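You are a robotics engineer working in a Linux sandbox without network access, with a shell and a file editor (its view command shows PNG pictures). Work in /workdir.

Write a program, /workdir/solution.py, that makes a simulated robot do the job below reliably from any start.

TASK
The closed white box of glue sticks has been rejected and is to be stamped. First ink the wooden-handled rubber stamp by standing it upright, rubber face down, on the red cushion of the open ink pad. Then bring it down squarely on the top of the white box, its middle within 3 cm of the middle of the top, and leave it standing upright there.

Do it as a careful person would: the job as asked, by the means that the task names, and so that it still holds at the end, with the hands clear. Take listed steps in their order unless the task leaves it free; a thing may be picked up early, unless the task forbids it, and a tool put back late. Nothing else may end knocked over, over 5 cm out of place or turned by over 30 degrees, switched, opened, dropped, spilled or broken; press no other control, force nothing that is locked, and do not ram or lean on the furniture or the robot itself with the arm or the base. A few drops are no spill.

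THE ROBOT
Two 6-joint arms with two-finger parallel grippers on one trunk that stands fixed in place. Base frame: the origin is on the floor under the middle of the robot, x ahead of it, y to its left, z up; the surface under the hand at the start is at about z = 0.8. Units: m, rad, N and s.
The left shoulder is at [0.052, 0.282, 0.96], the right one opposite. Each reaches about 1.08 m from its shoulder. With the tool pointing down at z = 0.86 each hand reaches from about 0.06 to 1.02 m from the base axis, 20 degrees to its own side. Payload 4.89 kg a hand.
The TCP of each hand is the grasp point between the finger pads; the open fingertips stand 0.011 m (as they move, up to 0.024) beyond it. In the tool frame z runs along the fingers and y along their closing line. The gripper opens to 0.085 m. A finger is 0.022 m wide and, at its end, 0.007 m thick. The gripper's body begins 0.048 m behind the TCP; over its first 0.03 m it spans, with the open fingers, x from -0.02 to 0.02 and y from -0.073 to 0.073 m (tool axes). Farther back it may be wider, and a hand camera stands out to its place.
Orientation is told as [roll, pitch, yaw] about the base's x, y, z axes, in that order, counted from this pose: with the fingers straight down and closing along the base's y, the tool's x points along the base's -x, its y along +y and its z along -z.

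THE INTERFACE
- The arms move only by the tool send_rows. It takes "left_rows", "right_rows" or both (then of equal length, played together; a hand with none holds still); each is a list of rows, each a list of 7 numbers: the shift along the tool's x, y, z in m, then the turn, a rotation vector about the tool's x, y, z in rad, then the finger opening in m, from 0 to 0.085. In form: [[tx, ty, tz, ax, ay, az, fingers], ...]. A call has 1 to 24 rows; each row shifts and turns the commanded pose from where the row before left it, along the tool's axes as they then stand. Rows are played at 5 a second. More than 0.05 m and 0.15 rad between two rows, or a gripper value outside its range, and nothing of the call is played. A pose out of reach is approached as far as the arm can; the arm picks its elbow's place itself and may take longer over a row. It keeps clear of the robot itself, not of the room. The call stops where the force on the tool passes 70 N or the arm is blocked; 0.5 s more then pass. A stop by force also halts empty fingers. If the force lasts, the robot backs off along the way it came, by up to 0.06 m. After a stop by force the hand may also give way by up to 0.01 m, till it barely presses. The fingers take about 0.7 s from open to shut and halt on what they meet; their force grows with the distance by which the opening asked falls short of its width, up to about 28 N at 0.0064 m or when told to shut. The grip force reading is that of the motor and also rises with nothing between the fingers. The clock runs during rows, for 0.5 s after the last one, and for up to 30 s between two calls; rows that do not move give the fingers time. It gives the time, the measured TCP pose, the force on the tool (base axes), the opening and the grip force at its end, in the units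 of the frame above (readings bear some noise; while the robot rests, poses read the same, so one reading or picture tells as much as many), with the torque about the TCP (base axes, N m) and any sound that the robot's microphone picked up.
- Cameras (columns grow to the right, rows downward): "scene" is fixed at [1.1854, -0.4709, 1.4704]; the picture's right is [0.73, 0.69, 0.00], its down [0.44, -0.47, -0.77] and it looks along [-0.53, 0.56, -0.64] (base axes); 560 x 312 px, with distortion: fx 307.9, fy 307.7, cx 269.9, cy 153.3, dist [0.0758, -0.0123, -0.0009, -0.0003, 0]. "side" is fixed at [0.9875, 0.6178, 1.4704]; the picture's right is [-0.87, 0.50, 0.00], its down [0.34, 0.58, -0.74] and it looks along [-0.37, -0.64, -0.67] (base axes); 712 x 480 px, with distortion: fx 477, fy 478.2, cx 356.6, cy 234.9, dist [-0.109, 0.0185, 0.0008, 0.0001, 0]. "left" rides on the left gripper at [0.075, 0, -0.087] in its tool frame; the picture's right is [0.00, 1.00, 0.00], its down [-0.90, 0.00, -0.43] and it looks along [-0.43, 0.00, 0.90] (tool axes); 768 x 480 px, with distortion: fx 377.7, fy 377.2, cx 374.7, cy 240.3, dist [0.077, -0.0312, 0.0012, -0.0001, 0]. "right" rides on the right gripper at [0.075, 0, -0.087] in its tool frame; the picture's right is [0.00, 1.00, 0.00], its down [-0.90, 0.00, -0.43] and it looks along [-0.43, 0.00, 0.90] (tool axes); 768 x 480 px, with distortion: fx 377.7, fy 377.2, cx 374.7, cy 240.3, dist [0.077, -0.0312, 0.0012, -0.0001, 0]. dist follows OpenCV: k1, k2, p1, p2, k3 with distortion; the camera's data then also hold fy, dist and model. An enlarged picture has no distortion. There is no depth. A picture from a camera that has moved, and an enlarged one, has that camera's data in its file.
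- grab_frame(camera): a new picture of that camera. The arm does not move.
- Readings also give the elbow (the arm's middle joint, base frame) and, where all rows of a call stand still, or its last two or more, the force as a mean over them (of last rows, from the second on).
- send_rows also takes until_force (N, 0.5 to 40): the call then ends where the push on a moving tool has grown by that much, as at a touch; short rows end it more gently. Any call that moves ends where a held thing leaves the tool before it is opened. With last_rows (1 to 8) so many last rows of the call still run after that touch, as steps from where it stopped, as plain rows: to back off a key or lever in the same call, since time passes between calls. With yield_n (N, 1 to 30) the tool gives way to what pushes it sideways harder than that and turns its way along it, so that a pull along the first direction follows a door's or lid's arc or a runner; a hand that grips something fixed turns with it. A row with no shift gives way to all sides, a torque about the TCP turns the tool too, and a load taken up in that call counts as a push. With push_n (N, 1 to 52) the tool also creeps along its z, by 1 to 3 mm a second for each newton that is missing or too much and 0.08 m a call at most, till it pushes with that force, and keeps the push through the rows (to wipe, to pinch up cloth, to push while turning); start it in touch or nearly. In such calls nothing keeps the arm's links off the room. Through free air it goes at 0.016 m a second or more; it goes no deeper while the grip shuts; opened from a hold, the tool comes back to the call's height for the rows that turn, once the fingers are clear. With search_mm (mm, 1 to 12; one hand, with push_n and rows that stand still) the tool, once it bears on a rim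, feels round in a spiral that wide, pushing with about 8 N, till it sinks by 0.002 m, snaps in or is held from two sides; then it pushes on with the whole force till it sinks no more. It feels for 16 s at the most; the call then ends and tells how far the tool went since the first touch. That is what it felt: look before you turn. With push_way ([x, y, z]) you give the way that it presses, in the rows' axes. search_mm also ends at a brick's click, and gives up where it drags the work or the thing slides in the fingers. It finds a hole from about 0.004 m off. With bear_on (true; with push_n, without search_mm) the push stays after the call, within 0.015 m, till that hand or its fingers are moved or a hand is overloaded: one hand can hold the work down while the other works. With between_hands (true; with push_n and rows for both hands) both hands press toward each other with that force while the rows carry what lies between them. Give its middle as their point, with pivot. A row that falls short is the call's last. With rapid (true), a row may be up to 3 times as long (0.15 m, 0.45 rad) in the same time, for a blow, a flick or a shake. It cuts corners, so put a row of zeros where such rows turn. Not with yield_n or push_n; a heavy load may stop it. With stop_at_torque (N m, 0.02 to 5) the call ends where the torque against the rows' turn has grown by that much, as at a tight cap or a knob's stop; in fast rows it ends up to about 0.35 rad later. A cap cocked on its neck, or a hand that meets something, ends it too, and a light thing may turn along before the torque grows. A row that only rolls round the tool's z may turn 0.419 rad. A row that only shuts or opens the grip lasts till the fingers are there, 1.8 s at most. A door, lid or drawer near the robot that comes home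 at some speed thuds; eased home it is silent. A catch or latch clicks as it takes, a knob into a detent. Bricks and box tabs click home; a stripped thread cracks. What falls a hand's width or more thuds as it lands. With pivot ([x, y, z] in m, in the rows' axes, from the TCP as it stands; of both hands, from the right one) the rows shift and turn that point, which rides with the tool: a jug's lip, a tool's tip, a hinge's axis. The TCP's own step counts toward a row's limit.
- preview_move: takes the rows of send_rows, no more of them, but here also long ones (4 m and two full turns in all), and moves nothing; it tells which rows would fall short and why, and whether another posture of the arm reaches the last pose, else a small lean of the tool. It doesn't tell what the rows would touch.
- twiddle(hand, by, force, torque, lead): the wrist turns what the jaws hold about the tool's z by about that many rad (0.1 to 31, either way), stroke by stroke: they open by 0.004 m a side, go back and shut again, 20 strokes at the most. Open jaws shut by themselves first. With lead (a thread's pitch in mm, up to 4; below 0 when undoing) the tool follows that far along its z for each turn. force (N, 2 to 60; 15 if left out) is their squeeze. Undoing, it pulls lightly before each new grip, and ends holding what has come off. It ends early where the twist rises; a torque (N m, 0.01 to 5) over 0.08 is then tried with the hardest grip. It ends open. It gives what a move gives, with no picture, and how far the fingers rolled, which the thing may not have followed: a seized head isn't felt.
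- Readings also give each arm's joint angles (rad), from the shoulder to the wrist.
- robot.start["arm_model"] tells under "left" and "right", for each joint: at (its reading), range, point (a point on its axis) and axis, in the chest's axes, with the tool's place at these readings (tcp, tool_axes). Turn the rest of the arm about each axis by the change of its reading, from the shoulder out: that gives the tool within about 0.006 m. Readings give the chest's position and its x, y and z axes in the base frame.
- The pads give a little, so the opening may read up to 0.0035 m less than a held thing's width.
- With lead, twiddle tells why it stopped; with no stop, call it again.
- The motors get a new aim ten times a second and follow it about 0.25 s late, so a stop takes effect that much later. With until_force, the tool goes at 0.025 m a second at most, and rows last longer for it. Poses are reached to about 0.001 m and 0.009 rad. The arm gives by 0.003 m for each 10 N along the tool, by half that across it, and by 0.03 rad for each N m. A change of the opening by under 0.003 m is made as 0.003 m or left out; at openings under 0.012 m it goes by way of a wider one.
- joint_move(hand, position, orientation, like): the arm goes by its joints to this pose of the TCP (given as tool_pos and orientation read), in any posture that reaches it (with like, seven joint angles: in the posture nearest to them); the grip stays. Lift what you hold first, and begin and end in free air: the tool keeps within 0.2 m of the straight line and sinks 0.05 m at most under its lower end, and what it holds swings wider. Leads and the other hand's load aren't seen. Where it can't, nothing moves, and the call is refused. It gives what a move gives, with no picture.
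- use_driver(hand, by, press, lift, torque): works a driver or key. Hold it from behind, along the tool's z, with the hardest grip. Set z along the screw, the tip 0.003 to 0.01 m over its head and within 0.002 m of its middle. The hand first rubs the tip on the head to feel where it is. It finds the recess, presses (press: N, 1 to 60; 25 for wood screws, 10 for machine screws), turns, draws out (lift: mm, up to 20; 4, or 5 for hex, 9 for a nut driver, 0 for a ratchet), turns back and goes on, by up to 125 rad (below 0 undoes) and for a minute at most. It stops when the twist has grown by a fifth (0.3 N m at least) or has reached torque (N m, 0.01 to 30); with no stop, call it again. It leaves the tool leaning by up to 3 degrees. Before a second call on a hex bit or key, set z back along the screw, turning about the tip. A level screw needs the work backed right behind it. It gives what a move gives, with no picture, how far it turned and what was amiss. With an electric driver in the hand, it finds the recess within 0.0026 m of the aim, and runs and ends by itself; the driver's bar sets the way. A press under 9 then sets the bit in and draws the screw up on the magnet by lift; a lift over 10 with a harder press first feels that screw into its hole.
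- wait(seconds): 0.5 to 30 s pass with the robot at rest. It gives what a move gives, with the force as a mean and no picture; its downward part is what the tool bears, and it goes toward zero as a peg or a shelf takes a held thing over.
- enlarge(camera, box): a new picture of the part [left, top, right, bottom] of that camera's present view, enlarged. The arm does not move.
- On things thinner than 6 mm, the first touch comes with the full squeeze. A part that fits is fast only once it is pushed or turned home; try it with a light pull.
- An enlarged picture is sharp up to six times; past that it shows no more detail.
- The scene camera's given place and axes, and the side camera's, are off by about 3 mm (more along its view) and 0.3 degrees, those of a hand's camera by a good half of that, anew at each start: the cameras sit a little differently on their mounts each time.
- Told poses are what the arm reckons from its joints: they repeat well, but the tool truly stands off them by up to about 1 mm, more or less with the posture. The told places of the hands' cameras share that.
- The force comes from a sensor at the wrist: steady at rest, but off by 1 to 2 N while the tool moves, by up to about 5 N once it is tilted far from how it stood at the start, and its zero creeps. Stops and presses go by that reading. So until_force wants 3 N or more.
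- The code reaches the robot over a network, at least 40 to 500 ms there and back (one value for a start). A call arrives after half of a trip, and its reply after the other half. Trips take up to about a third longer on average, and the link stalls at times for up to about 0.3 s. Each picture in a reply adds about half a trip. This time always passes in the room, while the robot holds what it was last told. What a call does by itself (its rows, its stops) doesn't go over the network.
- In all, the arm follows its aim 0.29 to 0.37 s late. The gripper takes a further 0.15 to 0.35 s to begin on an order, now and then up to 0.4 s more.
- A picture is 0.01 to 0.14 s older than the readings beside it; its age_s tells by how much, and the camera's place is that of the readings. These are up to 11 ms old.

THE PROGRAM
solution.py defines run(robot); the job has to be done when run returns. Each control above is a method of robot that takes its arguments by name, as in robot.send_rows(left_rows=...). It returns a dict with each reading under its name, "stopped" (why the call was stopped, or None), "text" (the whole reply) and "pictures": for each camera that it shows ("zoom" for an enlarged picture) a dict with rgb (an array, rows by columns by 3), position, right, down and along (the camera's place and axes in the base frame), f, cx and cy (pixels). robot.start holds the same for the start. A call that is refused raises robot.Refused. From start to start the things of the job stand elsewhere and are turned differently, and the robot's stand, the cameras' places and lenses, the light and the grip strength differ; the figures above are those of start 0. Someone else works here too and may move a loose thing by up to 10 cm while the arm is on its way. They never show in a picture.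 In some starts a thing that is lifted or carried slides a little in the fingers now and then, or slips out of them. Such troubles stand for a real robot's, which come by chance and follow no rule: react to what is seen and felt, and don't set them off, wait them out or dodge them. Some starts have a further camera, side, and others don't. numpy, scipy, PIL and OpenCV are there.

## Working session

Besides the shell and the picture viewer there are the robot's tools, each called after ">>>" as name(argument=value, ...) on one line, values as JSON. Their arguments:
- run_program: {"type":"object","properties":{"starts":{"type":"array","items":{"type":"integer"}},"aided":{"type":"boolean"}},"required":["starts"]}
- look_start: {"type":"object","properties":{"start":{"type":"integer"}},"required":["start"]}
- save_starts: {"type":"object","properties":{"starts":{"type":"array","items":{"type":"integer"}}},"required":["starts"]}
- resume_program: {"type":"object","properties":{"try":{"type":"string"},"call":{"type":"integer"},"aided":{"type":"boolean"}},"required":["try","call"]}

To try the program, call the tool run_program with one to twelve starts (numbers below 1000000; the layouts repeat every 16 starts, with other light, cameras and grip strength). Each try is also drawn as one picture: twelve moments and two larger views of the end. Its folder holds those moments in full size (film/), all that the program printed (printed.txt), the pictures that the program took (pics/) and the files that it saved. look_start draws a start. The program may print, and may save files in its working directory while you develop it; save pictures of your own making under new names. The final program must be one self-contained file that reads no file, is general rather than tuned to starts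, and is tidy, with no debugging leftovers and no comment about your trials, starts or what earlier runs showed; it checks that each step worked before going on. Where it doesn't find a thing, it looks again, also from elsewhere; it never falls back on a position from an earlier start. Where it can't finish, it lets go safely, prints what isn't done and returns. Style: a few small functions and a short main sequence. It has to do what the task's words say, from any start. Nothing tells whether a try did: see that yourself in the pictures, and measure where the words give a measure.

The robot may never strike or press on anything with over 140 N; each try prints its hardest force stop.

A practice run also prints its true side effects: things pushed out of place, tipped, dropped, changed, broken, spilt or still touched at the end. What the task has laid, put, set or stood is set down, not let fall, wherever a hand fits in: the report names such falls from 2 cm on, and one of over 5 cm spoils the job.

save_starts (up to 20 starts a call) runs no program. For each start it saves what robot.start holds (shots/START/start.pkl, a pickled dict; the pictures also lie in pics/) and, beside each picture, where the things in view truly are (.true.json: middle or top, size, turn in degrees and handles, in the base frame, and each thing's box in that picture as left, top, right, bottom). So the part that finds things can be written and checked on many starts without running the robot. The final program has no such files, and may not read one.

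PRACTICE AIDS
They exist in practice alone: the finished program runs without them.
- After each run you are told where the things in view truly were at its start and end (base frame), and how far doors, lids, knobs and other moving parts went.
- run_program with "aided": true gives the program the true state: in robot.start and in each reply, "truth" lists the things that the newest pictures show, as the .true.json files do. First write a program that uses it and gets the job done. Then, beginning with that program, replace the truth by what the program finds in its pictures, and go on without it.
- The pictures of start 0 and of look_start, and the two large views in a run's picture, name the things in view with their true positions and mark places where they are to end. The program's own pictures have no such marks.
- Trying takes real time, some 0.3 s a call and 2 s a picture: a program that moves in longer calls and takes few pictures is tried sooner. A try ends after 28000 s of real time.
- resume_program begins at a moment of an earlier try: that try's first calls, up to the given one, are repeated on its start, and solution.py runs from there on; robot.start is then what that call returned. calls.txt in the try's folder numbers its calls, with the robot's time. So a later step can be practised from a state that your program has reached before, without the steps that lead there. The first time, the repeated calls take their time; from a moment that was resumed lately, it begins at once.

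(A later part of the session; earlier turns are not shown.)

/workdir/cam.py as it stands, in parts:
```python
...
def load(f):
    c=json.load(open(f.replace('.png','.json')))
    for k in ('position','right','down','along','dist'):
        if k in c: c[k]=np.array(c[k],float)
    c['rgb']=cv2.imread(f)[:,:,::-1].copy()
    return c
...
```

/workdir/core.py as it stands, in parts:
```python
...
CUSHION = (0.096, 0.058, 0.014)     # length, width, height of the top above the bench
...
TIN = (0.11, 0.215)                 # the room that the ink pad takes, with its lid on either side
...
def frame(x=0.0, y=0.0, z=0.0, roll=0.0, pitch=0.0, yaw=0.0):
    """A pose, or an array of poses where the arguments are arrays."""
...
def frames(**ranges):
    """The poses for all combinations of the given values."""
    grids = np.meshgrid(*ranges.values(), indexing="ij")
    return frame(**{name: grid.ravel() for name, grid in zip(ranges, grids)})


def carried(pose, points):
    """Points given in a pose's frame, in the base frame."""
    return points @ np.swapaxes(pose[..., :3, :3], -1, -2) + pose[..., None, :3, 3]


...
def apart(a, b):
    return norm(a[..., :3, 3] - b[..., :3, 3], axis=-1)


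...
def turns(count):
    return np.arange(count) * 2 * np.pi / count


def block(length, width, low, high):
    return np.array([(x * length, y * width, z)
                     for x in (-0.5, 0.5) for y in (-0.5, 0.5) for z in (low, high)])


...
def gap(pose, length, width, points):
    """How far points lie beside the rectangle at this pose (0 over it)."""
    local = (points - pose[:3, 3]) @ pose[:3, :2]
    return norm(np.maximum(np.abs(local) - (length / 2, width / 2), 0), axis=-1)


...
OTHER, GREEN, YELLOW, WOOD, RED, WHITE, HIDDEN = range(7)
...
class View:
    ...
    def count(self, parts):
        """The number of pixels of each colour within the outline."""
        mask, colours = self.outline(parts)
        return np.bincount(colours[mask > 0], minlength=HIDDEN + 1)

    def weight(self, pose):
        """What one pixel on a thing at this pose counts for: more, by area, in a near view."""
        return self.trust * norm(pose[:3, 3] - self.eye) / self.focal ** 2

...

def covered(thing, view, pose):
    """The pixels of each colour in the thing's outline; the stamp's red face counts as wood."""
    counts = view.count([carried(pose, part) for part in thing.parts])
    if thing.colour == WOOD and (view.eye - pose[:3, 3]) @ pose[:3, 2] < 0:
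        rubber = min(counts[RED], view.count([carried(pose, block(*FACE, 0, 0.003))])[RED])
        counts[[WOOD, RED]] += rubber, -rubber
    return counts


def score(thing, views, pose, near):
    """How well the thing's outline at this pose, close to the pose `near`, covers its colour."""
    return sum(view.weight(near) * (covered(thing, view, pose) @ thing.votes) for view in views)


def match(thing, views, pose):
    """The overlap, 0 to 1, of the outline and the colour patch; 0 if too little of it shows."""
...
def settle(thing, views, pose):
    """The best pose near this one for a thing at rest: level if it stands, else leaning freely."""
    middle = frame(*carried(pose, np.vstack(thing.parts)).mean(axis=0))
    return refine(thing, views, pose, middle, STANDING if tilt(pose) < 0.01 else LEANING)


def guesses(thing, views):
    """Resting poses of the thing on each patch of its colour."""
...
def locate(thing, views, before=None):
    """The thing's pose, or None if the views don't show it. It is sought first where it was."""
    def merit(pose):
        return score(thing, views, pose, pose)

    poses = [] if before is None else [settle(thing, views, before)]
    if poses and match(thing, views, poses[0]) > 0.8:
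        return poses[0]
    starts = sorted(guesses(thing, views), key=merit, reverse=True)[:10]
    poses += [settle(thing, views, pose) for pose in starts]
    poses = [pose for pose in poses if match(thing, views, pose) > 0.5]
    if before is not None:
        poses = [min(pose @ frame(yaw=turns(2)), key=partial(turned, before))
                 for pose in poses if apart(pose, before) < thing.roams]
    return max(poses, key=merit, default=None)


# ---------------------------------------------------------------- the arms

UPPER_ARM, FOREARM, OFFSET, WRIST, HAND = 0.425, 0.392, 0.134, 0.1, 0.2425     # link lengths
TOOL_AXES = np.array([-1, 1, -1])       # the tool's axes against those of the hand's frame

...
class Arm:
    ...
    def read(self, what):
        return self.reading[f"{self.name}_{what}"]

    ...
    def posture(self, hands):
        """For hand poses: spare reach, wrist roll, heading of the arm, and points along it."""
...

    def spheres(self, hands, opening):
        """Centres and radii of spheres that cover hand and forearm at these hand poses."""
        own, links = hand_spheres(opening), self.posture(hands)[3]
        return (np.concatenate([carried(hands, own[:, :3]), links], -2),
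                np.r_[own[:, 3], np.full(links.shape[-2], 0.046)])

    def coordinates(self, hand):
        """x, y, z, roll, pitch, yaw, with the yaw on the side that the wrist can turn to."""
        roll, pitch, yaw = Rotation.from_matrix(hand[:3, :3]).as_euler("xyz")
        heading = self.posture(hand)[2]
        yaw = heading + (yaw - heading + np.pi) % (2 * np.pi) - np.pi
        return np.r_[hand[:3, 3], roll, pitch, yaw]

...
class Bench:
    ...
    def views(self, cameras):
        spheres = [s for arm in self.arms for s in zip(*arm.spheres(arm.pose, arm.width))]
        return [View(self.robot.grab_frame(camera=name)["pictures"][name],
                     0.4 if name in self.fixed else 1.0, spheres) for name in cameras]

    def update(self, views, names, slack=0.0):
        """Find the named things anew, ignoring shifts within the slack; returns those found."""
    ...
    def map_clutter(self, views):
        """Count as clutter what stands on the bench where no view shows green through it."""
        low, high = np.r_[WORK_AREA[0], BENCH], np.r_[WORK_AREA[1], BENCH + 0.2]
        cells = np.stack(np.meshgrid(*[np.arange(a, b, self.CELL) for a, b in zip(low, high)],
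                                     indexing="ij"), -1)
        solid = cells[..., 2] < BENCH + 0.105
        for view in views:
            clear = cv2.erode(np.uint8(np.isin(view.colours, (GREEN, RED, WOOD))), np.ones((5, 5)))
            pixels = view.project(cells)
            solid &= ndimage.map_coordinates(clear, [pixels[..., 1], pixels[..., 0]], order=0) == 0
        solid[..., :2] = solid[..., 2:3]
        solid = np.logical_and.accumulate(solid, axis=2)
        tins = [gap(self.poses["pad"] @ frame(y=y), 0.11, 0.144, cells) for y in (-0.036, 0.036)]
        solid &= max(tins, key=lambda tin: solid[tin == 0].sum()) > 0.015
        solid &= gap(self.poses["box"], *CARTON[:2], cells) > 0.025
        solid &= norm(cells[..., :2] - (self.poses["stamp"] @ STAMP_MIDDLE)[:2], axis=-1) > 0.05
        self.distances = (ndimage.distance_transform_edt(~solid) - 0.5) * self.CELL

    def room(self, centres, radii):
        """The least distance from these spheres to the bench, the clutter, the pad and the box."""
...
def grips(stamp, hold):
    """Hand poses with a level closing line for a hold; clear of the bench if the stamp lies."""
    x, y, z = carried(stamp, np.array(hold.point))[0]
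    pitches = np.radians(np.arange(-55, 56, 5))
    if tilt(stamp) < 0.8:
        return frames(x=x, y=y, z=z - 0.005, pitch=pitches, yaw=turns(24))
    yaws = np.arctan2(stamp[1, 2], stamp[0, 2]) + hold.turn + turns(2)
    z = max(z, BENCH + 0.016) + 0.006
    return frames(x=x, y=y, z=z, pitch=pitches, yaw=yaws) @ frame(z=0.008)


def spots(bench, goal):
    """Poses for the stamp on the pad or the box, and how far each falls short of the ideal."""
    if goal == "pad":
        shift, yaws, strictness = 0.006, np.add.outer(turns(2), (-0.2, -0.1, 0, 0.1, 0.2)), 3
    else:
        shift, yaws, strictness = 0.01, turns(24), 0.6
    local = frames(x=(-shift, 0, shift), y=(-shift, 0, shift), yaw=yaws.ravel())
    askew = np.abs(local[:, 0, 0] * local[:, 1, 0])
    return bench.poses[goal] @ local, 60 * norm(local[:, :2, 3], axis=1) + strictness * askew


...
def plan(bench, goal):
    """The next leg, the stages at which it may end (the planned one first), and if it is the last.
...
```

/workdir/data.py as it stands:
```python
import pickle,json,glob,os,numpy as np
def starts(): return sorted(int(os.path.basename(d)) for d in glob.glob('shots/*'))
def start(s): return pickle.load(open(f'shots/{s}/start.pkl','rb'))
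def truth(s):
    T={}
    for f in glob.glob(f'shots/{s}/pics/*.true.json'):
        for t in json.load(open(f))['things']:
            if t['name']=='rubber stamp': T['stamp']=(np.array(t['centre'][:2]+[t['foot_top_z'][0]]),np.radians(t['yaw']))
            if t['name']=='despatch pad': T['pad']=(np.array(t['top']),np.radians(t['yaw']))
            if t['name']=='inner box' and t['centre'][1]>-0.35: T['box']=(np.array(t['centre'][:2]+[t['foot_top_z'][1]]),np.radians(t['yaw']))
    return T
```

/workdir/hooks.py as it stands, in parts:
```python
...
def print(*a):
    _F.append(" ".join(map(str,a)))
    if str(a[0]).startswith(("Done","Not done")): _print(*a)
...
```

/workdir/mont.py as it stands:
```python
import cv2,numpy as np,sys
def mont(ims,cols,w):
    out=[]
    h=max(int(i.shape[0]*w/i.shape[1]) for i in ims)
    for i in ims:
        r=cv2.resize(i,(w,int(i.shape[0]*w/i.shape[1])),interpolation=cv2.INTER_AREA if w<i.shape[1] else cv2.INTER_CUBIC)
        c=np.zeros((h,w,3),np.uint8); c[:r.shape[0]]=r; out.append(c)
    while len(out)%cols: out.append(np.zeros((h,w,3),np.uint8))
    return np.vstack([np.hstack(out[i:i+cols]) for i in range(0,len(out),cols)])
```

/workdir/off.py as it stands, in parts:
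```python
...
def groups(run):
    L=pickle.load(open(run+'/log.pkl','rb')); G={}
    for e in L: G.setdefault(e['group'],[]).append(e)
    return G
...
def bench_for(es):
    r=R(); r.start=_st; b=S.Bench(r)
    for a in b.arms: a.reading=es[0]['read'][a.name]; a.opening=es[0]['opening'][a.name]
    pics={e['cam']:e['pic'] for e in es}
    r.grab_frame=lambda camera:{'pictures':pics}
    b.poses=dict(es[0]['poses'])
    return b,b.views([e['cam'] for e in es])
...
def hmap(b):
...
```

View /workdir/v/a.png

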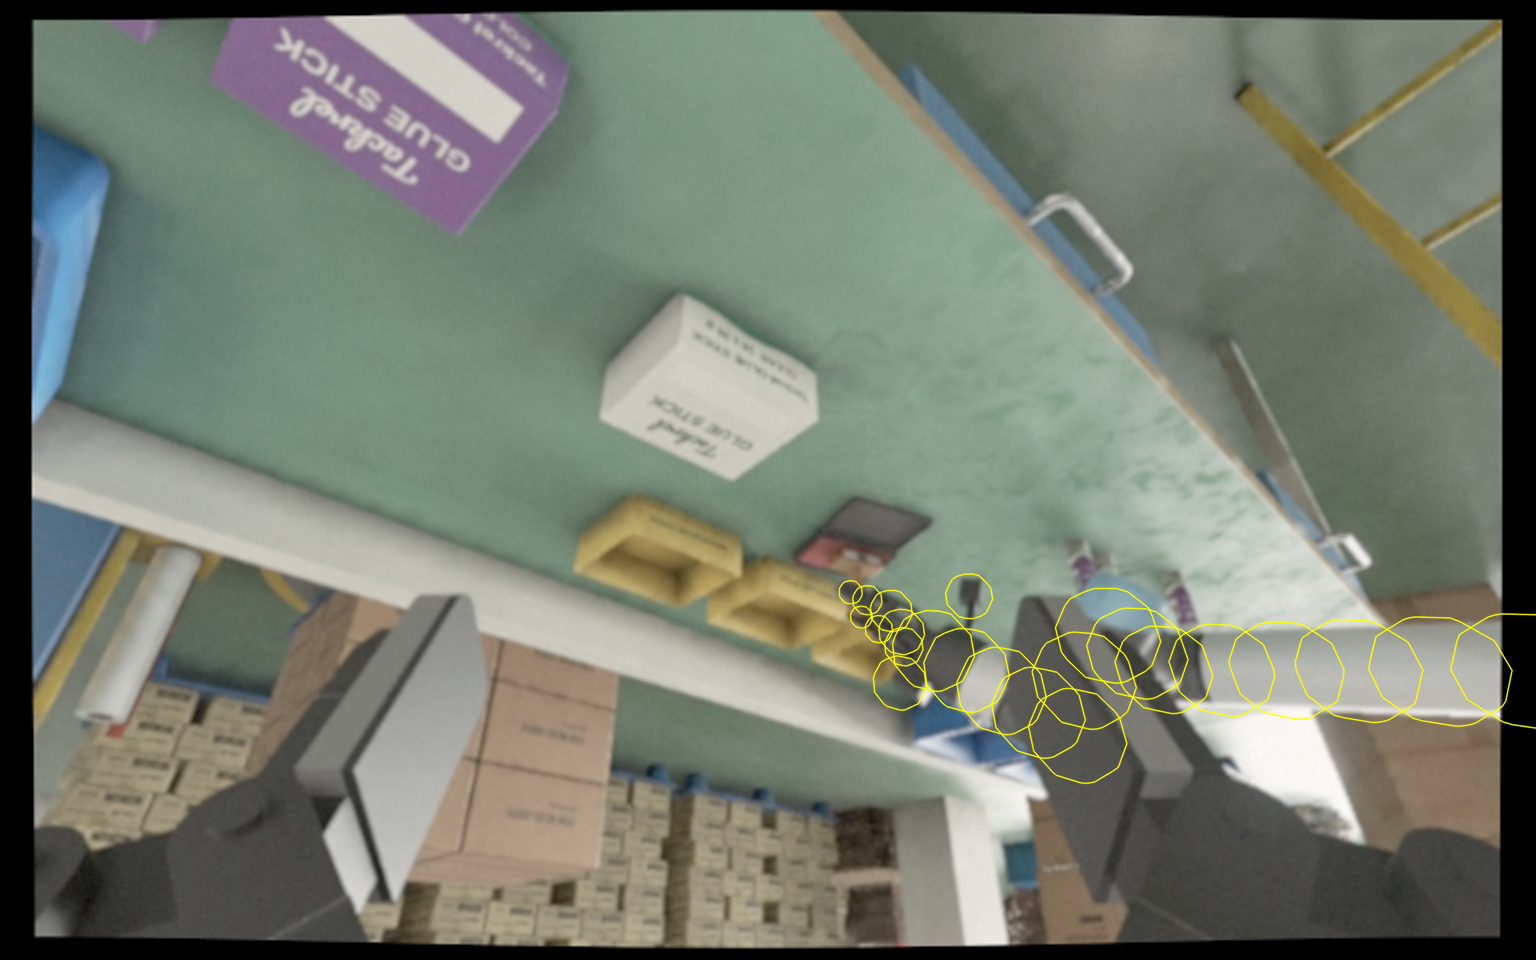

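```bash
cd /workdir && python - <<'EOF'
s=open('core.py').read()
def rep(a,b,n=1):
    global s
    assert s.count(a)==n,(a,s.count(a))
    s=s.replace(a,b)
rep('''    """The thing's pose, or None if the views don't show it. It is sought first where it was."""
    def merit(pose):
        return score(thing, views, pose, pose)

    poses = [] if before is None else [settle(thing, views, before)]
    if poses and match(thing, views, poses[0]) > 0.8:
        return poses[0]
    starts = sorted(guesses(thing, views), key=merit, reverse=True)[:10]
    poses += [settle(thing, views, pose) for pose in starts]
    poses = [pose for pose in poses if match(thing, views, pose) > 0.5]
    if before is not None:
        poses = [min(pose @ frame(yaw=turns(2)), key=partial(turned, before))
                 for pose in poses if apart(pose, before) < thing.roams]
    return max(poses, key=merit, default=None)
''','''    """The thing's pose, or None if the views don't show it.

    It is sought first where it was, and found elsewhere only if it fits clearly better there.
    """
    def merit(pose):
        return score(thing, views, pose, pose)

    same = None if before is None else settle(thing, views, before)
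    fit = 0.0 if before is None else match(thing, views, same)
    if fit > 0.8:
        return same
    starts = sorted(guesses(thing, views), key=merit, reverse=True)[:10]
    poses = [settle(thing, views, pose) for pose in starts]
    poses = [pose for pose in poses if match(thing, views, pose) > max(0.5, fit + 0.08)]
    if before is not None:
        poses = [min(pose @ frame(yaw=turns(2)), key=partial(turned, before))
                 for pose in poses if apart(pose, before) < thing.roams]
    return max(poses + [same] * (fit > 0.5), key=merit, default=None)
''')
rep('''TOOL_AXES =''','''TUBE, HOUSING = 0.046, 0.07             # radii that cover the links, and their joints as well
TOOL_AXES =''')
rep('''    def spheres(self, hands, opening):''','''    def spheres(self, hands, opening, girth=HOUSING):''')
rep('np.full(links.shape[-2], 0.046)','np.full(links.shape[-2], girth)')
rep('''zip(*arm.spheres(arm.pose, arm.width))]''','''zip(*arm.spheres(arm.pose, arm.width, TUBE))]''')
rep('''        shift, yaws, strictness = 0.006, np.add.outer(turns(2), (-0.2, -0.1, 0, 0.1, 0.2)), 3
    else:
        shift, yaws, strictness = 0.01, turns(24), 0.6
    local = frames(x=(-shift, 0, shift), y=(-shift, 0, shift), yaw=yaws.ravel())
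''','''        yaws, strictness = np.add.outer(turns(2), (-0.2, -0.1, 0, 0.1, 0.2)).ravel(), 3
    else:
        yaws, strictness = turns(24), 0.6
    local = frames(x=(-0.006, 0, 0.006), y=(-0.006, 0, 0.006), yaw=yaws)
''')
open('core.py','w').write(s)
EOF
cat mc.py; cat > t15.py <<'EOF'
from off import *
import sys, core_v14
np.set_printoptions(suppress=True,linewidth=200)
for run in sys.argv[1:]:
    G=groups(run); es=G[1]; b,vs=bench_for(es); b.update(vs,list(S.THINGS)); b.map_clutter(vs)
    print(run)
    for goal in ('pad','box'):
        try: leg,st,end=S.plan(b,goal)
        except S.Stuck as e: print('  STUCK',e); break
        p,q=b.poses['stamp']@leg.grasp,leg.spot@leg.grasp
        print('  ',goal,3-len(st),leg.arm.name,'%.2f'%leg.cost,leg.arm.coordinates(p).round(2),leg.arm.coordinates(q).round(2),'slack',leg.arm.posture(np.array([p,q]))[0].round(3),'room',b.room(*leg.arm.spheres(np.array([p,q]),leg.opening)).round(3))
        b.poses['stamp']=leg.spot
EOF
python t15.py runs/015* runs/010* runs/013*
```

```text
from hb import *
import sys,time,pickle
def benches():
    B={}
    for r in sorted(glob.glob('runs/00[67]*')):
        s=int(r.split('start')[1])
        es=groups(r)[1]; b,vs=bench_for(es); b.update(vs,S.THINGS); b.map_clutter(vs); B[s]=dict(poses=dict(b.poses),dist=b.distances,truth=es[-1]['truth'])
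    return B
if not os.path.exists('benches.pkl'): pickle.dump(benches(),open('benches.pkl','wb'))
B=pickle.load(open('benches.pkl','rb'))
def mk(s):
    r=R(); r.start=data.start(0); b=S.Bench(r); b.poses=dict(B[s]['poses']); b.distances=B[s]['dist']; return b
def samples(n,seed=0):
    rng=np.random.default_rng(seed)
    out=[]
    while len(out)<n:
        s=rng.choice(list(B)); P=B[s]['poses']; goal=rng.choice(['pad','box'])
        a,c=(P['stamp'],P['pad']) if goal=='pad' else (P['pad'],P['box'])
        xy=a[:2,3]+rng.random()*(c-a)[:2,3]+rng.normal(0,0.035,2)
        p=S.frame(*xy,yaw=rng.random()*6.283)@S.STAMP_RESTS[1]
        pts=S.carried(p,np.vstack(S.STAMP_PARTS))
        gb=S.gap(P['box'],0.14,0.115,pts); gp=S.gap(P['pad'],0.11,0.072,pts)
        if gb.max()<0.005: p=S.frame(z=0.06)@p
        elif gb.min()==0: continue
        elif S.gap(P['pad'],0.11,0.072,p[None,:3,3]).max()==0: p=S.frame(z=0.016)@p
        elif gp.min()==0: continue
        out.append((s,goal,p))
    return out
def run(sm):
    res=[]
    for s,goal,p in sm:
        b=mk(s); b.poses['stamp']=p; t=time.time()
        try:
            leg,_,d=S.plan(b,goal); k='direct' if d is True else 'upright' if S.tilt(leg.spot)<0.3 else 'lying'+str((S.BY_KNOB+S.BY_BLOCK).index(leg.hold))
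        except S.Stuck: k='FAIL'
        res.append((k,time.time()-t))
    return res
if __name__=='__main__':
    from collections import Counter
    sm=samples(150); res=run(sm)
    print(Counter(k for k,_ in res),'max t',max(t for _,t in res))
    for (s,goal,p),(k,t) in zip(sm,res):
        if k=='FAIL':
            P=B[s]['poses']; pts=S.carried(p,np.vstack(S.STAMP_PARTS))
            print(s,goal,(p@[0,0,0.035,1])[:3].round(3),'knobdir %.0f'%np.degrees(np.arctan2(p[1,2],p[0,2])),'gap box %.3f pad %.3f'%(S.gap(P['box'],.14,.115,pts).min(),S.gap(P['pad'],.11,.215,pts).min()))
runs/015_start4812
   pad 0 left 4.31 [ 0.9   0.21  0.86  0.   -0.7  -0.79] [ 1.08  0.19  0.87  0.   -0.7  -0.42] slack [0.185 0.015] room [0.041 0.028]
   box 0 left 6.17 [ 1.08  0.19  0.87  0.   -0.87  0.26] [ 0.95 -0.14  0.92  0.   -0.87 -0.49] slack [0.011 0.026] room [0.014 0.042]
runs/015_start4828
   pad 0 left 5.12 [ 0.9   0.21  0.86 -0.   -0.7  -0.79] [ 1.08  0.19  0.87 -0.   -0.7  -0.36] slack [0.185 0.012] room [0.041 0.021]
   box 0 left 7.22 [ 1.08  0.19  0.87 -0.   -0.79  0.  ] [ 0.95 -0.14  0.92  0.   -0.79 -0.61] slack [0.017 0.013] room [0.01  0.042]
runs/010_start1600
   pad 0 left 0.08 [ 0.93  0.27  0.86 -0.   -0.09 -0.26] [ 0.88  0.06  0.87  0.   -0.09 -0.31] slack [0.052 0.042] room [0.041 0.041]
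   box 0 right 0.52 [ 0.88  0.06  0.87  0.   -0.26  0.52] [ 0.85 -0.16  0.92  0.   -0.26 -0.17] slack [0.029 0.134] room [0.041 0.041]
runs/010_start1602
   pad 0 left 0.60 [ 0.79  0.22  0.86 -0.   -0.35  0.79] [ 0.94  0.07  0.87 -0.   -0.35 -0.43] slack [0.199 0.045] room [0.041 0.041]
   box 0 right 1.45 [ 0.94  0.07  0.87  0.   -0.52  0.52] [ 0.96 -0.16  0.92  0.   -0.52  0.02] slack [0.024 0.086] room [0.041 0.041]
runs/010_start1603
   pad 0 left 0.24 [ 0.9   0.1   0.86  0.   -0.17 -1.05] [ 0.74  0.05  0.87  0.   -0.17 -0.06] slack [0.047 0.183] room [0.04  0.041]
   box 0 right 0.31 [ 0.74  0.05  0.87  0.   -0.26  0.52] [ 0.91 -0.06  0.92  0.   -0.26  0.47] slack [0.152 0.045] room [0.041 0.041]
runs/010_start1604
   pad 0 left 2.18 [ 1.05  0.14  0.86  0.   -0.7  -0.26] [ 0.89  0.1   0.87  0.   -0.7   0.3 ] slack [0.028 0.136] room [0.026 0.041]
   box 0 right 0.86 [ 0.89  0.1   0.87  0.   -0.44  0.79] [ 0.97 -0.17  0.92 -0.   -0.44 -0.24] slack [0.036 0.054] room [0.041 0.041]
runs/010_start1607
   pad 0 left 0.06 [ 0.76  0.13  0.86  0.   -0.09  0.  ] [ 0.83 -0.01  0.87  0.   -0.09 -0.32] slack [0.176 0.052] room [0.036 0.041]
   box 0 right 1.15 [ 0.83 -0.01  0.87  0.   -0.52  0.  ] [ 0.99 -0.11  0.92  0.   -0.52  0.37] slack [0.15  0.044] room [0.041 0.041]
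runs/010_start1608
   pad 0 left 0.20 [ 0.96  0.24  0.86 -0.   -0.17  0.  ] [ 0.74  0.13  0.87 -0.   -0.17 -0.9 ] slack [0.043 0.214] room [0.041 0.041]
   box 0 right 1.13 [ 0.74  0.13  0.87 -0.   -0.52  0.52] [ 1.   -0.16  0.92  0.   -0.52  0.5 ] slack [0.162 0.045] room [0.041 0.041]
runs/010_start1609
   pad 0 left 1.14 [ 1.03  0.17  0.86 -0.   -0.52 -0.26] [ 0.81  0.14  0.87 -0.   -0.52 -0.33] slack [0.037 0.229] room [0.041 0.037]
   box 0 right 0.30 [ 0.81  0.14  0.87  0.   -0.26  0.52] [ 0.92 -0.12  0.92  0.   -0.26  0.44] slack [0.04  0.059] room [0.041 0.041]
runs/010_start1610
   pad 0 left 5.27 [ 1.09  0.21  0.86  0.   -0.7  -0.52] [ 0.96  0.02  0.87 -0.   -0.7  -0.09] slack [0.005 0.07 ] room [0.009 0.041]
   box 0 right 1.19 [ 0.96  0.02  0.87  0.   -0.52  0.52] [ 0.99 -0.14  0.92  0.   -0.52  0.44] slack [0.034 0.057] room [0.041 0.041]
runs/010_start1612
   pad 0 left 4.72 [ 0.9   0.21  0.86 -0.   -0.7  -0.52] [ 1.08  0.19  0.87 -0.   -0.7  -0.24] slack [0.196 0.011] room [0.029 0.025]
   box 0 left 7.06 [ 1.08  0.19  0.87  0.   -0.79  0.  ] [ 0.95 -0.14  0.92  0.   -0.79 -0.49] slack [0.016 0.014] room [0.01  0.042]
runs/010_start1613
   pad 0 left 0.25 [ 0.95  0.25  0.86  0.   -0.17  0.  ] [ 0.79  0.23  0.87 -0.   -0.17 -1.27] slack [0.051 0.182] room [0.041 0.041]
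   box 0 right 0.82 [ 0.79  0.23  0.87 -0.   -0.44  0.52] [ 0.91 -0.13  0.92  0.   -0.44  0.64] slack [0.041 0.102] room [0.041 0.041]
runs/010_start1614
   pad 0 left 0.22 [ 0.95  0.24  0.86  0.   -0.17 -0.26] [ 0.81  0.18  0.87  0.   -0.17  0.59] slack [0.056 0.152] room [0.03  0.041]
   box 0 left 2.11 [ 0.81  0.18  0.87  0.   -0.7   0.26] [ 1.01  0.04  0.92 -0.   -0.7  -0.31] slack [0.248 0.035] room [0.041 0.041]
runs/010_start1615
   pad 0 right 1.25 [ 0.74  0.08  0.86  0.   -0.52  1.83] [ 0.96 -0.02  0.87  0.   -0.52  0.3 ] slack [0.11  0.044] room [0.041 0.041]
   box 0 right 0.98 [ 0.96 -0.02  0.87  0.   -0.44  0.52] [ 0.89 -0.2   0.92  0.   -0.44  0.16] slack [0.028 0.148] room [0.041 0.041]
runs/013_start3200
   pad 0 left 0.10 [ 0.93  0.27  0.86 -0.   -0.09 -0.26] [ 0.88  0.07  0.87  0.   -0.09 -0.34] slack [0.051 0.041] room [0.041 0.041]
   box 0 right 0.53 [ 0.88  0.07  0.87  0.   -0.35  0.52] [ 0.85 -0.16  0.92  0.   -0.35 -0.15] slack [0.044 0.15 ] room [0.041 0.041]
runs/013_start3201
   pad 0 left 0.09 [ 0.74  0.17  0.86  0.    0.   -0.26] [ 0.78 -0.01  0.87  0.    0.    0.38] slack [0.186 0.076] room [0.041 0.041]
   box 0 right 0.75 [ 0.78 -0.01  0.87 -0.   -0.35  0.79] [ 0.95 -0.08  0.92 -0.   -0.35  0.43] slack [0.167 0.035] room [0.041 0.041]
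runs/013_start3202
   pad 0 left 0.60 [ 0.79  0.22  0.86 -0.   -0.35  0.79] [ 0.94  0.06  0.87 -0.   -0.35 -0.36] slack [0.197 0.044] room [0.041 0.041]
   box 0 right 1.36 [ 0.94  0.06  0.87  0.   -0.52  0.52] [ 0.96 -0.16  0.92  0.   -0.52  0.02] slack [0.026 0.086] room [0.041 0.041]
runs/013_start3203
   pad 0 left 0.23 [ 0.91  0.1   0.86  0.   -0.17 -0.79] [ 0.74  0.05  0.87 -0.   -0.17  0.12] slack [0.05  0.175] room [0.031 0.041]
   box 0 right 0.31 [ 0.74  0.05  0.87 -0.   -0.26  0.26] [ 0.91 -0.06  0.92 -0.   -0.26  0.25] slack [0.147 0.044] room [0.041 0.041]
runs/013_start3204
   pad 0 left 2.13 [ 1.05  0.13  0.86  0.   -0.7  -0.26] [ 0.89  0.1   0.87 -0.   -0.7   0.28] slack [0.03  0.141] room [0.028 0.041]
   box 0 right 0.84 [ 0.89  0.1   0.87 -0.   -0.44  0.79] [ 0.97 -0.17  0.92 -0.   -0.44 -0.22] slack [0.039 0.054] room [0.041 0.041]
runs/013_start3205
   pad 0 left 0.12 [0.68 0.11 0.86 0.   0.   0.  ] [ 0.67 -0.1   0.87  0.    0.   -1.42] slack [0.219 0.111] room [0.041 0.027]
   box 0 right 0.02 [ 0.67 -0.1   0.87  0.    0.    0.26] [ 0.83 -0.15  0.92  0.    0.    0.36] slack [0.221 0.082] room [0.041 0.041]
runs/013_start3206
   pad 0 left 1.23 [ 1.03  0.16  0.86 -0.   -0.52 -0.26] [ 0.87  0.07  0.87  0.   -0.52 -0.97] slack [0.034 0.133] room [0.041 0.041]
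   box 0 right 0.41 [ 0.87  0.07  0.87  0.   -0.26  0.52] [ 0.95 -0.17  0.92  0.   -0.26  0.09] slack [0.031 0.044] room [0.041 0.041]
runs/013_start3207
   pad 0 left 0.06 [ 0.76  0.13  0.86 -0.   -0.09  0.  ] [ 0.83 -0.01  0.87  0.   -0.09 -0.32] slack [0.179 0.055] room [0.036 0.041]
   box 0 right 1.16 [ 0.83 -0.01  0.87 -0.   -0.52  0.  ] [ 0.99 -0.11  0.92 -0.   -0.52  0.36] slack [0.147 0.043] room [0.041 0.041]
runs/013_start3208
   pad 0 left 0.20 [ 0.95  0.24  0.86  0.   -0.17  0.  ] [ 0.73  0.12  0.87  0.   -0.17 -0.89] slack [0.046 0.215] room [0.041 0.041]
   box 0 right 1.11 [ 0.73  0.12  0.87 -0.   -0.44  0.26] [ 1.   -0.16  0.92  0.   -0.44  0.21] slack [0.141 0.032] room [0.041 0.041]
runs/013_start3209
   pad 0 left 1.18 [ 1.03  0.17  0.86 -0.   -0.52 -0.26] [ 0.81  0.13  0.87  0.   -0.52 -0.26] slack [0.033 0.227] room [0.041 0.041]
   box 0 right 0.30 [ 0.81  0.13  0.87  0.   -0.26  0.52] [ 0.92 -0.13  0.92  0.   -0.26  0.39] slack [0.043 0.06 ] room [0.041 0.041]
runs/013_start3210
   pad 0 left 6.12 [ 1.09  0.21  0.86  0.   -0.7  -0.26] [ 0.96  0.02  0.87  0.   -0.7   0.16] slack [0.009 0.052] room [0.004 0.041]
   box 0 right 1.21 [ 0.96  0.02  0.87  0.   -0.52  0.52] [ 0.99 -0.14  0.92 -0.   -0.52  0.45] slack [0.033 0.055] room [0.041 0.041]
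runs/013_start3211
   pad 0 left 0.14 [ 0.75  0.3   0.86  0.    0.   -1.31] [ 0.68  0.12  0.87  0.    0.   -0.18] slack [0.213 0.218] room [0.041 0.041]
   box 0 right 0.55 [ 0.68  0.12  0.87  0.   -0.35  1.05] [ 0.93 -0.08  0.92  0.   -0.35  0.12] slack [0.171 0.052] room [0.032 0.041]
```

```bash
cd /workdir && cat > t16.py <<'EOF'
from off import *
import sys
np.set_printoptions(suppress=True,linewidth=220)
sticks=np.array([(0.89,0.375),(0.882,0.43),(0.898,0.485),(0.844,0.54),(0.858,0.595)])
def truth(arm,hands):
    pts=arm.posture(hands)[3]; 
    pts=np.concatenate([np.linspace(pts[...,i,:],pts[...,i+1,:],5,axis=-2) for i in range(pts.shape[-2]-1)],-2)
    h=np.maximum(np.linalg.norm(pts[...,None,:2]-sticks,axis=-1)-0.0125,0); v=np.maximum(pts[...,None,2]-0.904,0)
    return np.hypot(h,v).min((-1,-2))
for run,xyz in (('runs/013_start3210',(1.088,0.215,0.856)),('runs/015_start4828',(1.08,0.186,0.87))):
    G=groups(run); es=G[1]; b,vs=bench_for(es); b.update(vs,list(S.THINGS)); b.map_clutter(vs); arm=b.arms[0]
    yaws=np.radians(np.arange(-60,31,7.5)); print(run,'cols yaw',np.degrees(yaws))
    for pitch in np.arange(-32.5,-56,-2.5):
        hands=S.frame(*xyz,pitch=np.radians(pitch),yaw=yaws)
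        sl=arm.posture(hands)[0]; tr=truth(arm,hands); rm=b.room(*arm.spheres(hands,0.06))
        print('%5.1f'%pitch,' '.join('%3d/%3d/%3d'%(1000*a,1000*(c-0.07),1000*d) for a,c,d in zip(sl,tr,rm)))
    cv2.imwrite('v/%s.png'%run[-4:],hmap(b))
cv2.imwrite('v/a.png',np.hstack([cv2.imread('v/3210.png'),cv2.imread('v/4828.png')]))
EOF
python t16.py
```

```text
runs/013_start3210 cols yaw [-60.  -52.5 -45.  -37.5 -30.  -22.5 -15.   -7.5   0.    7.5  15.   22.5  30. ]
-32.5 -47/ 54/ 19 -36/ 48/ 20 -26/ 43/ 21 -18/ 39/ 23 -13/ 37/ 26  -9/ 35/ 29  -7/ 33/ 32  -8/ 32/ 36 -10/ 33/ 39 -15/ 36/ 41 -21/ 41/ 41 -30/ 48/ 40 -39/ 57/ 36
-35.0 -42/ 48/ 19 -30/ 41/ 20 -20/ 35/ 21 -12/ 31/ 23  -6/ 28/ 26  -2/ 26/ 19   0/ 24/ 22  -1/ 23/ 19  -4/ 24/ 23  -8/ 27/ 36 -15/ 34/ 41 -24/ 42/ 40 -35/ 52/ 36
-37.5 -38/ 40/ 19 -25/ 34/ 20 -14/ 27/ 21  -6/ 22/ 12   0/ 19/ 13   4/ 16/ 29   5/ 14/ 13   5/ 13/ 13   2/ 14/ 14  -3/ 19/ 19 -10/ 26/ 34 -19/ 36/ 40 -30/ 47/ 36
-40.0 -33/ 31/ 19 -20/ 25/ 13  -9/ 18/  8   0/ 13/  5   5/  9/  8   9/  7/  7  11/  5/  3  10/  4/  4   7/  5/  5   2/ 10/ 11  -5/ 19/ 21 -15/ 31/ 34 -26/ 43/ 36
-42.5 -29/ 23/ 12 -15/ 15/  6  -4/  8/  1   4/  2/  2  11/ -1/ -1  15/ -2/ -2  17/ -3/ -5  16/ -4/ -5  12/ -2/ -3   7/  3/  3   0/ 12/ 14 -11/ 26/ 28 -23/ 40/ 36
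-45.0 -25/ 13/  5 -11/  5/ -1   0/ -1/ -5   8/ -7/ -8  15/-11/-11  20/-12/-11  21/-11/-14  21/-12/-14  17/-10/-11  11/ -4/ -3   2/  7/  8  -7/ 21/ 24 -20/ 37/ 36
-47.5 -22/  4/ -1  -8/ -5/ -8   3/-12/-12  12/-17/-18  19/-20/-21  24/-21/-21  26/-18/-23  25/-19/-22  21/-18/-18  15/-10/-10   6/  2/  3  -4/ 18/ 20 -17/ 35/ 36
-50.0 -19/ -6/ -9  -5/-16/-17   6/-23/-23  15/-28/-29  22/-29/-29  27/-29/-30  29/-24/-30  28/-26/-30  24/-24/-25  18/-15/-15   8/ -1/  0  -2/ 15/ 17 -15/ 33/ 34
-52.5 -17/-17/-17  -3/-27/-28   8/-35/-34  18/-38/-39  25/-38/-37  30/-36/-37  32/-29/-36  31/-30/-36  27/-28/-29  20/-18/-19  10/ -3/ -2   0/ 14/ 16 -14/ 33/ 32
-55.0 -15/-28/-29  -1/-39/-40  10/-46/-45  19/-48/-48  27/-44/-45  32/-40/-42  34/-31/-40  33/-32/-40  29/-30/-32  22/-19/-20  12/ -3/ -3   0/ 15/ 15 -14/ 34/ 26
runs/015_start4828 cols yaw [-60.  -52.5 -45.  -37.5 -30.  -22.5 -15.   -7.5   0.    7.5  15.   22.5  30. ]
-32.5 -44/ 65/ 17 -33/ 60/ 17 -24/ 56/ 18 -16/ 54/ 20 -11/ 50/ 23  -8/ 48/ 26  -6/ 47/ 29  -7/ 48/ 34 -10/ 52/ 38 -15/ 57/ 33 -22/ 65/ 29 -31/ 73/ 27 -41/ 83/ 29
-35.0 -39/ 58/ 17 -27/ 52/ 16 -17/ 48/ 17  -9/ 45/ 19  -4/ 42/ 21   0/ 39/ 23   0/ 38/ 27   0/ 39/ 31  -3/ 43/ 36  -9/ 50/ 30 -16/ 59/ 25 -25/ 69/ 23 -36/ 79/ 26
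-37.5 -34/ 51/ 17 -21/ 44/ 16 -11/ 39/ 16  -3/ 36/ 18   2/ 32/ 19   5/ 30/ 21   6/ 29/ 25   5/ 30/ 29   2/ 35/ 34  -3/ 42/ 26 -11/ 53/ 21 -20/ 64/ 19 -32/ 76/ 22
-40.0 -29/ 43/ 16 -16/ 36/ 15  -6/ 30/ 16   2/ 26/ 17   8/ 23/ 17  11/ 21/ 19  13/ 19/ 23  11/ 21/ 27   8/ 27/ 31   2/ 35/ 23  -6/ 47/ 12 -16/ 59/ 13 -28/ 72/ 18
-42.5 -25/ 35/ 16 -12/ 27/ 15  -1/ 20/ 13   7/ 16/ 15  13/ 13/ 12  17/ 12/  9  18/ 10/  8  17/ 13/ 10  13/ 19/ 17   7/ 29/ 20  -1/ 41/  4 -12/ 55/  5 -24/ 70/  9
-45.0 -21/ 26/ 16  -7/ 17/ 14   3/ 10/  9  12/  5/  4  18/  4/  2  22/  3/  0  23/  2/ -1  22/  5/  1  18/ 12/  9  11/ 23/ 17   2/ 36/ 11  -8/ 52/ -2 -21/ 67/  2
-47.5 -17/ 15/ 15  -4/  6/  6   7/  0/ -1  16/ -4/ -5  22/ -5/ -7  26/ -5/ -9  27/ -5/-10  26/ -2/ -7  22/  5/  1  15/ 17/ 14   5/ 32/  8  -5/ 49/ -9 -19/ 65/ -4
-50.0 -14/  5/  4  -1/ -4/ -4  10/-11/-12  19/-15/-15  26/-15/-17  30/-12/-17  31/-13/-18  30/ -9/-15  25/  0/ -4  18/ 13/ 10   8/ 29/  5  -3/ 46/-17 -17/ 64/-11
-52.5 -12/ -5/ -6   1/-15/-15  12/-22/-23  22/-24/-26  29/-24/-26  33/-19/-25  34/-19/-26  33/-15/-22  28/ -4/-10  20/  9/  6  10/ 27/  3  -1/ 45/-24 -15/ 64/-18
-55.0 -10/-17/-18   2/-27/-27  14/-33/-34  24/-34/-36  31/-32/-34  35/-24/-32  37/-23/-32  35/-19/-28  30/ -7/-14  22/  7/  3  12/ 26/  1   0/ 45/-32 -15/ 64/-24
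```

View /workdir/v/a.png

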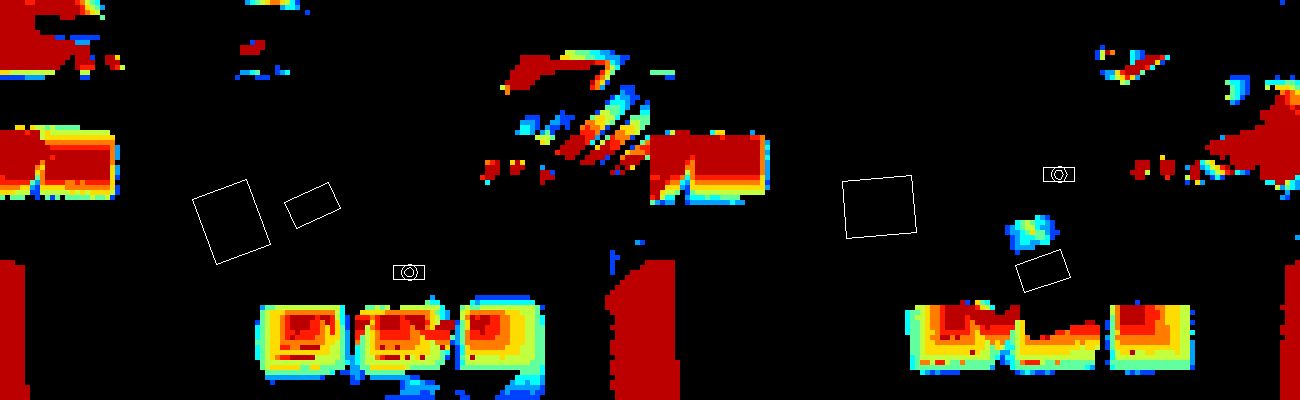

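```bash
cd /workdir && python - <<'EOF'
s=open('core.py').read()
def rep(a,b,n=1):
    global s
    assert s.count(a)==n,(a,s.count(a))
    s=s.replace(a,b)
rep('''        tins = [gap(self.poses["pad"] @ frame(y=y), 0.11, 0.144, cells) for y in (-0.036, 0.036)]
        solid &= max(tins, key=lambda tin: solid[tin == 0].sum()) > 0.015
''','''        solid &= gap(hinge(self.poses["pad"], views), TIN[0], 0.144, cells) > 0.015
''')
rep('''def covered(thing, view, pose):''','''def hinge(pad, views):
    """The pose of the ink pad's hinge: on the side of the cushion where the dark lid lies."""
    def darkness(side):
        lid = carried(pad @ frame(y=2 * side), block(*CUSHION[:2], 0, 0))
        return sum(view.weight(pad) * view.count([lid])[OTHER] for view in views)

    return pad @ frame(y=max((-0.036, 0.036), key=darkness))


def covered(thing, view, pose):''')
rep('np.arange(-55, 56, 5)','np.arange(-55, 56, 2.5)')
rep('''TUBE, HOUSING = 0.046, 0.07             # radii''','''TUBE, HOUSING = 0.046, 0.072            # radii''')
open('core.py','w').write(s)
EOF
cat > t17.py <<'EOF'
from off import *
import sys,json,glob
lid={}
for f in glob.glob('shots/*/*.true.json')+glob.glob('shots/*/pics/*.true.json'):
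    n=int(f.split('/')[1])%16
    d=json.load(open(f)); d=d if isinstance(d,list) else d.get('things',[])
    for t in d:
        if t['name']=='ink pad': lid[n]=t['centre']
print(sorted(lid))
for run in sys.argv[1:]:
    n=int(run.split('start')[1])%16
    G=groups(run); es=G[1]; b,vs=bench_for(es); b.update(vs,list(S.THINGS))
    pad=b.poses['pad']; h=S.hinge(pad,vs)
    d=[sum(v.weight(pad)*v.count([S.carried(pad@S.frame(y=2*s),S.block(.096,.058,0,0))])[S.OTHER] for v in vs) for s in (-.036,.036)]
    print(run,n,'ratio %.2f'%(min(d)/max(d)),'%.4f'%max(d),h[:2,3].round(3),lid.get(n))
EOF
python t17.py runs/015* runs/010* runs/013* runs/011* runs/00[67]*
```

```text
[1, 3, 4, 5, 6, 7, 8, 9, 11, 13, 14]
runs/015_start4812 12 ratio 0.02 0.0117 [1.05  0.171] None
runs/015_start4828 12 ratio 0.02 0.0124 [1.054 0.17 ] None
runs/010_start1600 0 ratio 0.01 0.0147 [0.842 0.063] None
runs/010_start1602 2 ratio 0.07 0.0129 [0.958 0.033] None
runs/010_start1603 3 ratio 0.01 0.0214 [0.717 0.022] [0.72, 0.02, 0.808]
runs/010_start1604 4 ratio 0.09 0.0116 [0.921 0.115] [0.92, 0.113, 0.808]
runs/010_start1607 7 ratio 0.02 0.0171 [ 0.794 -0.003] [0.795, -0.002, 0.808]
runs/010_start1608 8 ratio 0.03 0.0205 [0.712 0.155] [0.713, 0.153, 0.808]
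runs/010_start1609 9 ratio 0.00 0.0131 [0.85  0.133] [0.852, 0.134, 0.808]
runs/010_start1610 10 ratio 0.04 0.0115 [0.988 0.035] None
runs/010_start1612 12 ratio 0.04 0.0125 [1.055 0.172] None
runs/010_start1613 13 ratio 0.02 0.0168 [0.796 0.191] [0.798, 0.193, 0.808]
runs/010_start1614 14 ratio 0.00 0.0160 [0.785 0.15 ] [0.786, 0.152, 0.808]
runs/010_start1615 15 ratio 0.04 0.0129 [0.961 0.014] None
runs/013_start3200 0 ratio 0.00 0.0160 [0.845 0.068] None
runs/013_start3201 1 ratio 0.00 0.0135 [ 0.749 -0.03 ] [0.751, -0.03, 0.808]
runs/013_start3202 2 ratio 0.04 0.0145 [0.957 0.028] None
runs/013_start3203 3 ratio 0.02 0.0172 [0.719 0.021] [0.72, 0.02, 0.808]
runs/013_start3204 4 ratio 0.02 0.0141 [0.918 0.113] [0.92, 0.113, 0.808]
runs/013_start3205 5 ratio 0.06 0.0173 [ 0.663 -0.063] [0.663, -0.065, 0.808]
runs/013_start3206 6 ratio 0.04 0.0123 [0.897 0.044] [0.9, 0.046, 0.808]
runs/013_start3207 7 ratio 0.02 0.0185 [0.793 0.001] [0.795, -0.002, 0.808]
runs/013_start3208 8 ratio 0.02 0.0181 [0.71 0.15] [0.713, 0.153, 0.808]
runs/013_start3209 9 ratio 0.02 0.0140 [0.849 0.13 ] [0.852, 0.134, 0.808]
runs/013_start3210 10 ratio 0.02 0.0121 [0.99  0.036] None
runs/013_start3211 11 ratio 0.10 0.0173 [0.698 0.149] [0.701, 0.148, 0.808]
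runs/011_start1700 4 ratio 0.02 0.0120 [0.918 0.111] [0.92, 0.113, 0.808]
runs/011_start1701 5 ratio 0.04 0.0192 [ 0.66  -0.063] [0.663, -0.065, 0.808]
runs/011_start1702 6 ratio 0.05 0.0128 [0.899 0.046] [0.9, 0.046, 0.808]
runs/011_start1703 7 ratio 0.01 0.0186 [ 0.793 -0.002] [0.795, -0.002, 0.808]
runs/011_start1704 8 ratio 0.00 0.0201 [0.712 0.153] [0.713, 0.153, 0.808]
runs/011_start1705 9 ratio 0.00 0.0151 [0.851 0.133] [0.852, 0.134, 0.808]
runs/011_start1706 10 ratio 0.04 0.0114 [0.989 0.037] None
runs/011_start1707 11 ratio 0.04 0.0181 [0.702 0.151] [0.701, 0.148, 0.808]
runs/011_start1708 12 ratio 0.04 0.0111 [1.053 0.17 ] None
runs/011_start1709 13 ratio 0.01 0.0164 [0.798 0.194] [0.798, 0.193, 0.808]
runs/011_start1710 14 ratio 0.02 0.0182 [0.785 0.152] [0.786, 0.152, 0.808]
runs/011_start1711 15 ratio 0.09 0.0117 [0.96  0.014] None
runs/006_start0 0 ratio 0.00 0.0175 [0.841 0.064] None
runs/006_start10 10 ratio 0.02 0.0116 [0.988 0.042] None
runs/006_start12 12 ratio 0.02 0.0131 [1.056 0.17 ] None
runs/006_start8 8 ratio 0.02 0.0169 [0.714 0.155] [0.713, 0.153, 0.808]
runs/007_start1 1 ratio 0.01 0.0123 [ 0.748 -0.027] [0.751, -0.03, 0.808]
runs/007_start10 10 ratio 0.02 0.0116 [0.988 0.042] None
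runs/007_start11 11 ratio 0.08 0.0192 [0.699 0.146] [0.701, 0.148, 0.808]
runs/007_start13 13 ratio 0.01 0.0149 [0.795 0.191] [0.798, 0.193, 0.808]
runs/007_start2 2 ratio 0.08 0.0129 [0.955 0.03 ] None
runs/007_start3 3 ratio 0.01 0.0192 [0.721 0.019] [0.72, 0.02, 0.808]
runs/007_start4 4 ratio 0.05 0.0117 [0.919 0.114] [0.92, 0.113, 0.808]
runs/007_start5 5 ratio 0.04 0.0207 [ 0.661 -0.068] [0.663, -0.065, 0.808]
runs/007_start6 6 ratio 0.11 0.0130 [0.898 0.044] [0.9, 0.046, 0.808]
runs/007_start7 7 ratio 0.00 0.0123 [ 0.794 -0.002] [0.795, -0.002, 0.808]
runs/007_start8 8 ratio 0.02 0.0170 [0.713 0.154] [0.713, 0.153, 0.808]
runs/007_start9 9 ratio 0.00 0.0137 [0.85  0.134] [0.852, 0.134, 0.808]
```

```bash
cd /workdir && python t15.py runs/015* runs/*start*{1610,1612,3210,1710,1604,1609,1614}; sed -i 's/str((S.BY_KNOB+S.BY_BLOCK).index(leg.hold))/str(leg.point)/' mc.py; timeout 500 python mc.py | head -40
```

```text
runs/015_start4812
   pad 0 left 4.31 [ 0.9   0.21  0.86  0.   -0.7  -0.79] [ 1.08  0.19  0.87  0.   -0.7  -0.42] slack [0.185 0.015] room [0.041 0.041]
   box 0 left 6.18 [ 1.08  0.19  0.87 -0.   -0.83  0.26] [ 0.95 -0.14  0.92 -0.   -0.83 -0.49] slack [0.009 0.021] room [0.017 0.042]
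runs/015_start4828
   pad 0 left 5.00 [ 0.9   0.21  0.86 -0.   -0.7  -0.79] [ 1.08  0.19  0.87 -0.   -0.7  -0.36] slack [0.185 0.012] room [0.041 0.041]
   box 0 left 7.19 [ 1.08  0.19  0.87 -0.   -0.74  0.  ] [ 0.95 -0.14  0.92  0.   -0.74 -0.61] slack [0.013 0.008] room [0.016 0.042]
runs/010_start1610
   pad 0 left 4.41 [ 1.09  0.21  0.86  0.   -0.65 -0.26] [ 0.96  0.02  0.87 -0.   -0.65  0.17] slack [0.005 0.048] room [0.012 0.041]
   box 0 right 1.19 [ 0.96  0.02  0.87  0.   -0.52  0.52] [ 0.99 -0.14  0.92  0.   -0.52  0.44] slack [0.034 0.057] room [0.041 0.041]
runs/010_start1612
   pad 0 left 4.72 [ 0.9   0.21  0.86 -0.   -0.7  -0.52] [ 1.08  0.19  0.87 -0.   -0.7  -0.24] slack [0.196 0.011] room [0.027 0.041]
   box 0 left 6.04 [ 1.08  0.19  0.87  0.   -0.92  0.26] [ 0.95 -0.14  0.92 -0.   -0.92 -0.49] slack [0.009 0.027] room [0.02  0.042]
runs/013_start3210
   pad 0 left 6.69 [ 1.09  0.21  0.86  0.   -0.7  -0.26] [ 0.96  0.02  0.87  0.   -0.7   0.16] slack [0.009 0.052] room [0.002 0.041]
   box 0 right 1.21 [ 0.96  0.02  0.87  0.   -0.52  0.52] [ 0.99 -0.14  0.92 -0.   -0.52  0.45] slack [0.033 0.055] room [0.041 0.041]
runs/011_start1710
   pad 0 left 0.17 [ 0.94  0.24  0.86  0.   -0.13 -0.26] [ 0.81  0.18  0.87  0.   -0.13  0.61] slack [0.046 0.146] room [0.033 0.041]
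   box 0 left 2.19 [ 0.81  0.18  0.87  0.   -0.7  -1.31] [ 1.01  0.04  0.92  0.   -0.7  -0.34] slack [0.21  0.036] room [0.041 0.041]
runs/010_start1604
   pad 0 left 2.17 [ 1.05  0.14  0.86  0.   -0.65 -0.26] [ 0.89  0.1   0.87 -0.   -0.65  0.3 ] slack [0.022 0.132] room [0.031 0.041]
   box 0 right 0.86 [ 0.89  0.1   0.87  0.   -0.44  0.79] [ 0.97 -0.17  0.92 -0.   -0.44 -0.24] slack [0.036 0.054] room [0.041 0.041]
runs/010_start1609
   pad 0 left 1.11 [ 1.03  0.17  0.86  0.   -0.48 -0.26] [ 0.81  0.14  0.87  0.   -0.48 -0.33] slack [0.029 0.22 ] room [0.041 0.041]
   box 0 right 0.30 [ 0.81  0.14  0.87  0.   -0.26  0.52] [ 0.92 -0.12  0.92  0.   -0.26  0.44] slack [0.04  0.059] room [0.041 0.041]
runs/010_start1614
   pad 0 left 0.17 [ 0.95  0.24  0.86  0.   -0.13 -0.26] [ 0.81  0.18  0.87  0.   -0.13  0.59] slack [0.046 0.145] room [0.03  0.041]
   box 0 left 2.11 [ 0.81  0.18  0.87  0.   -0.7   0.26] [ 1.01  0.04  0.92 -0.   -0.7  -0.31] slack [0.248 0.035] room [0.041 0.041]
Counter({'direct': 85, 'lying(0, 0, 0.061)': 39, 'lying(0, 0, 0.01)': 10, 'lying(-0.023, 0, 0.01)': 8, 'lying(0.023, 0, 0.01)': 6, 'upright': 1, 'FAIL': 1}) max t 0.7892305850982666
10 box [ 1.018 -0.045  0.816] knobdir -157 gap box 0.004 pad 0.006
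```

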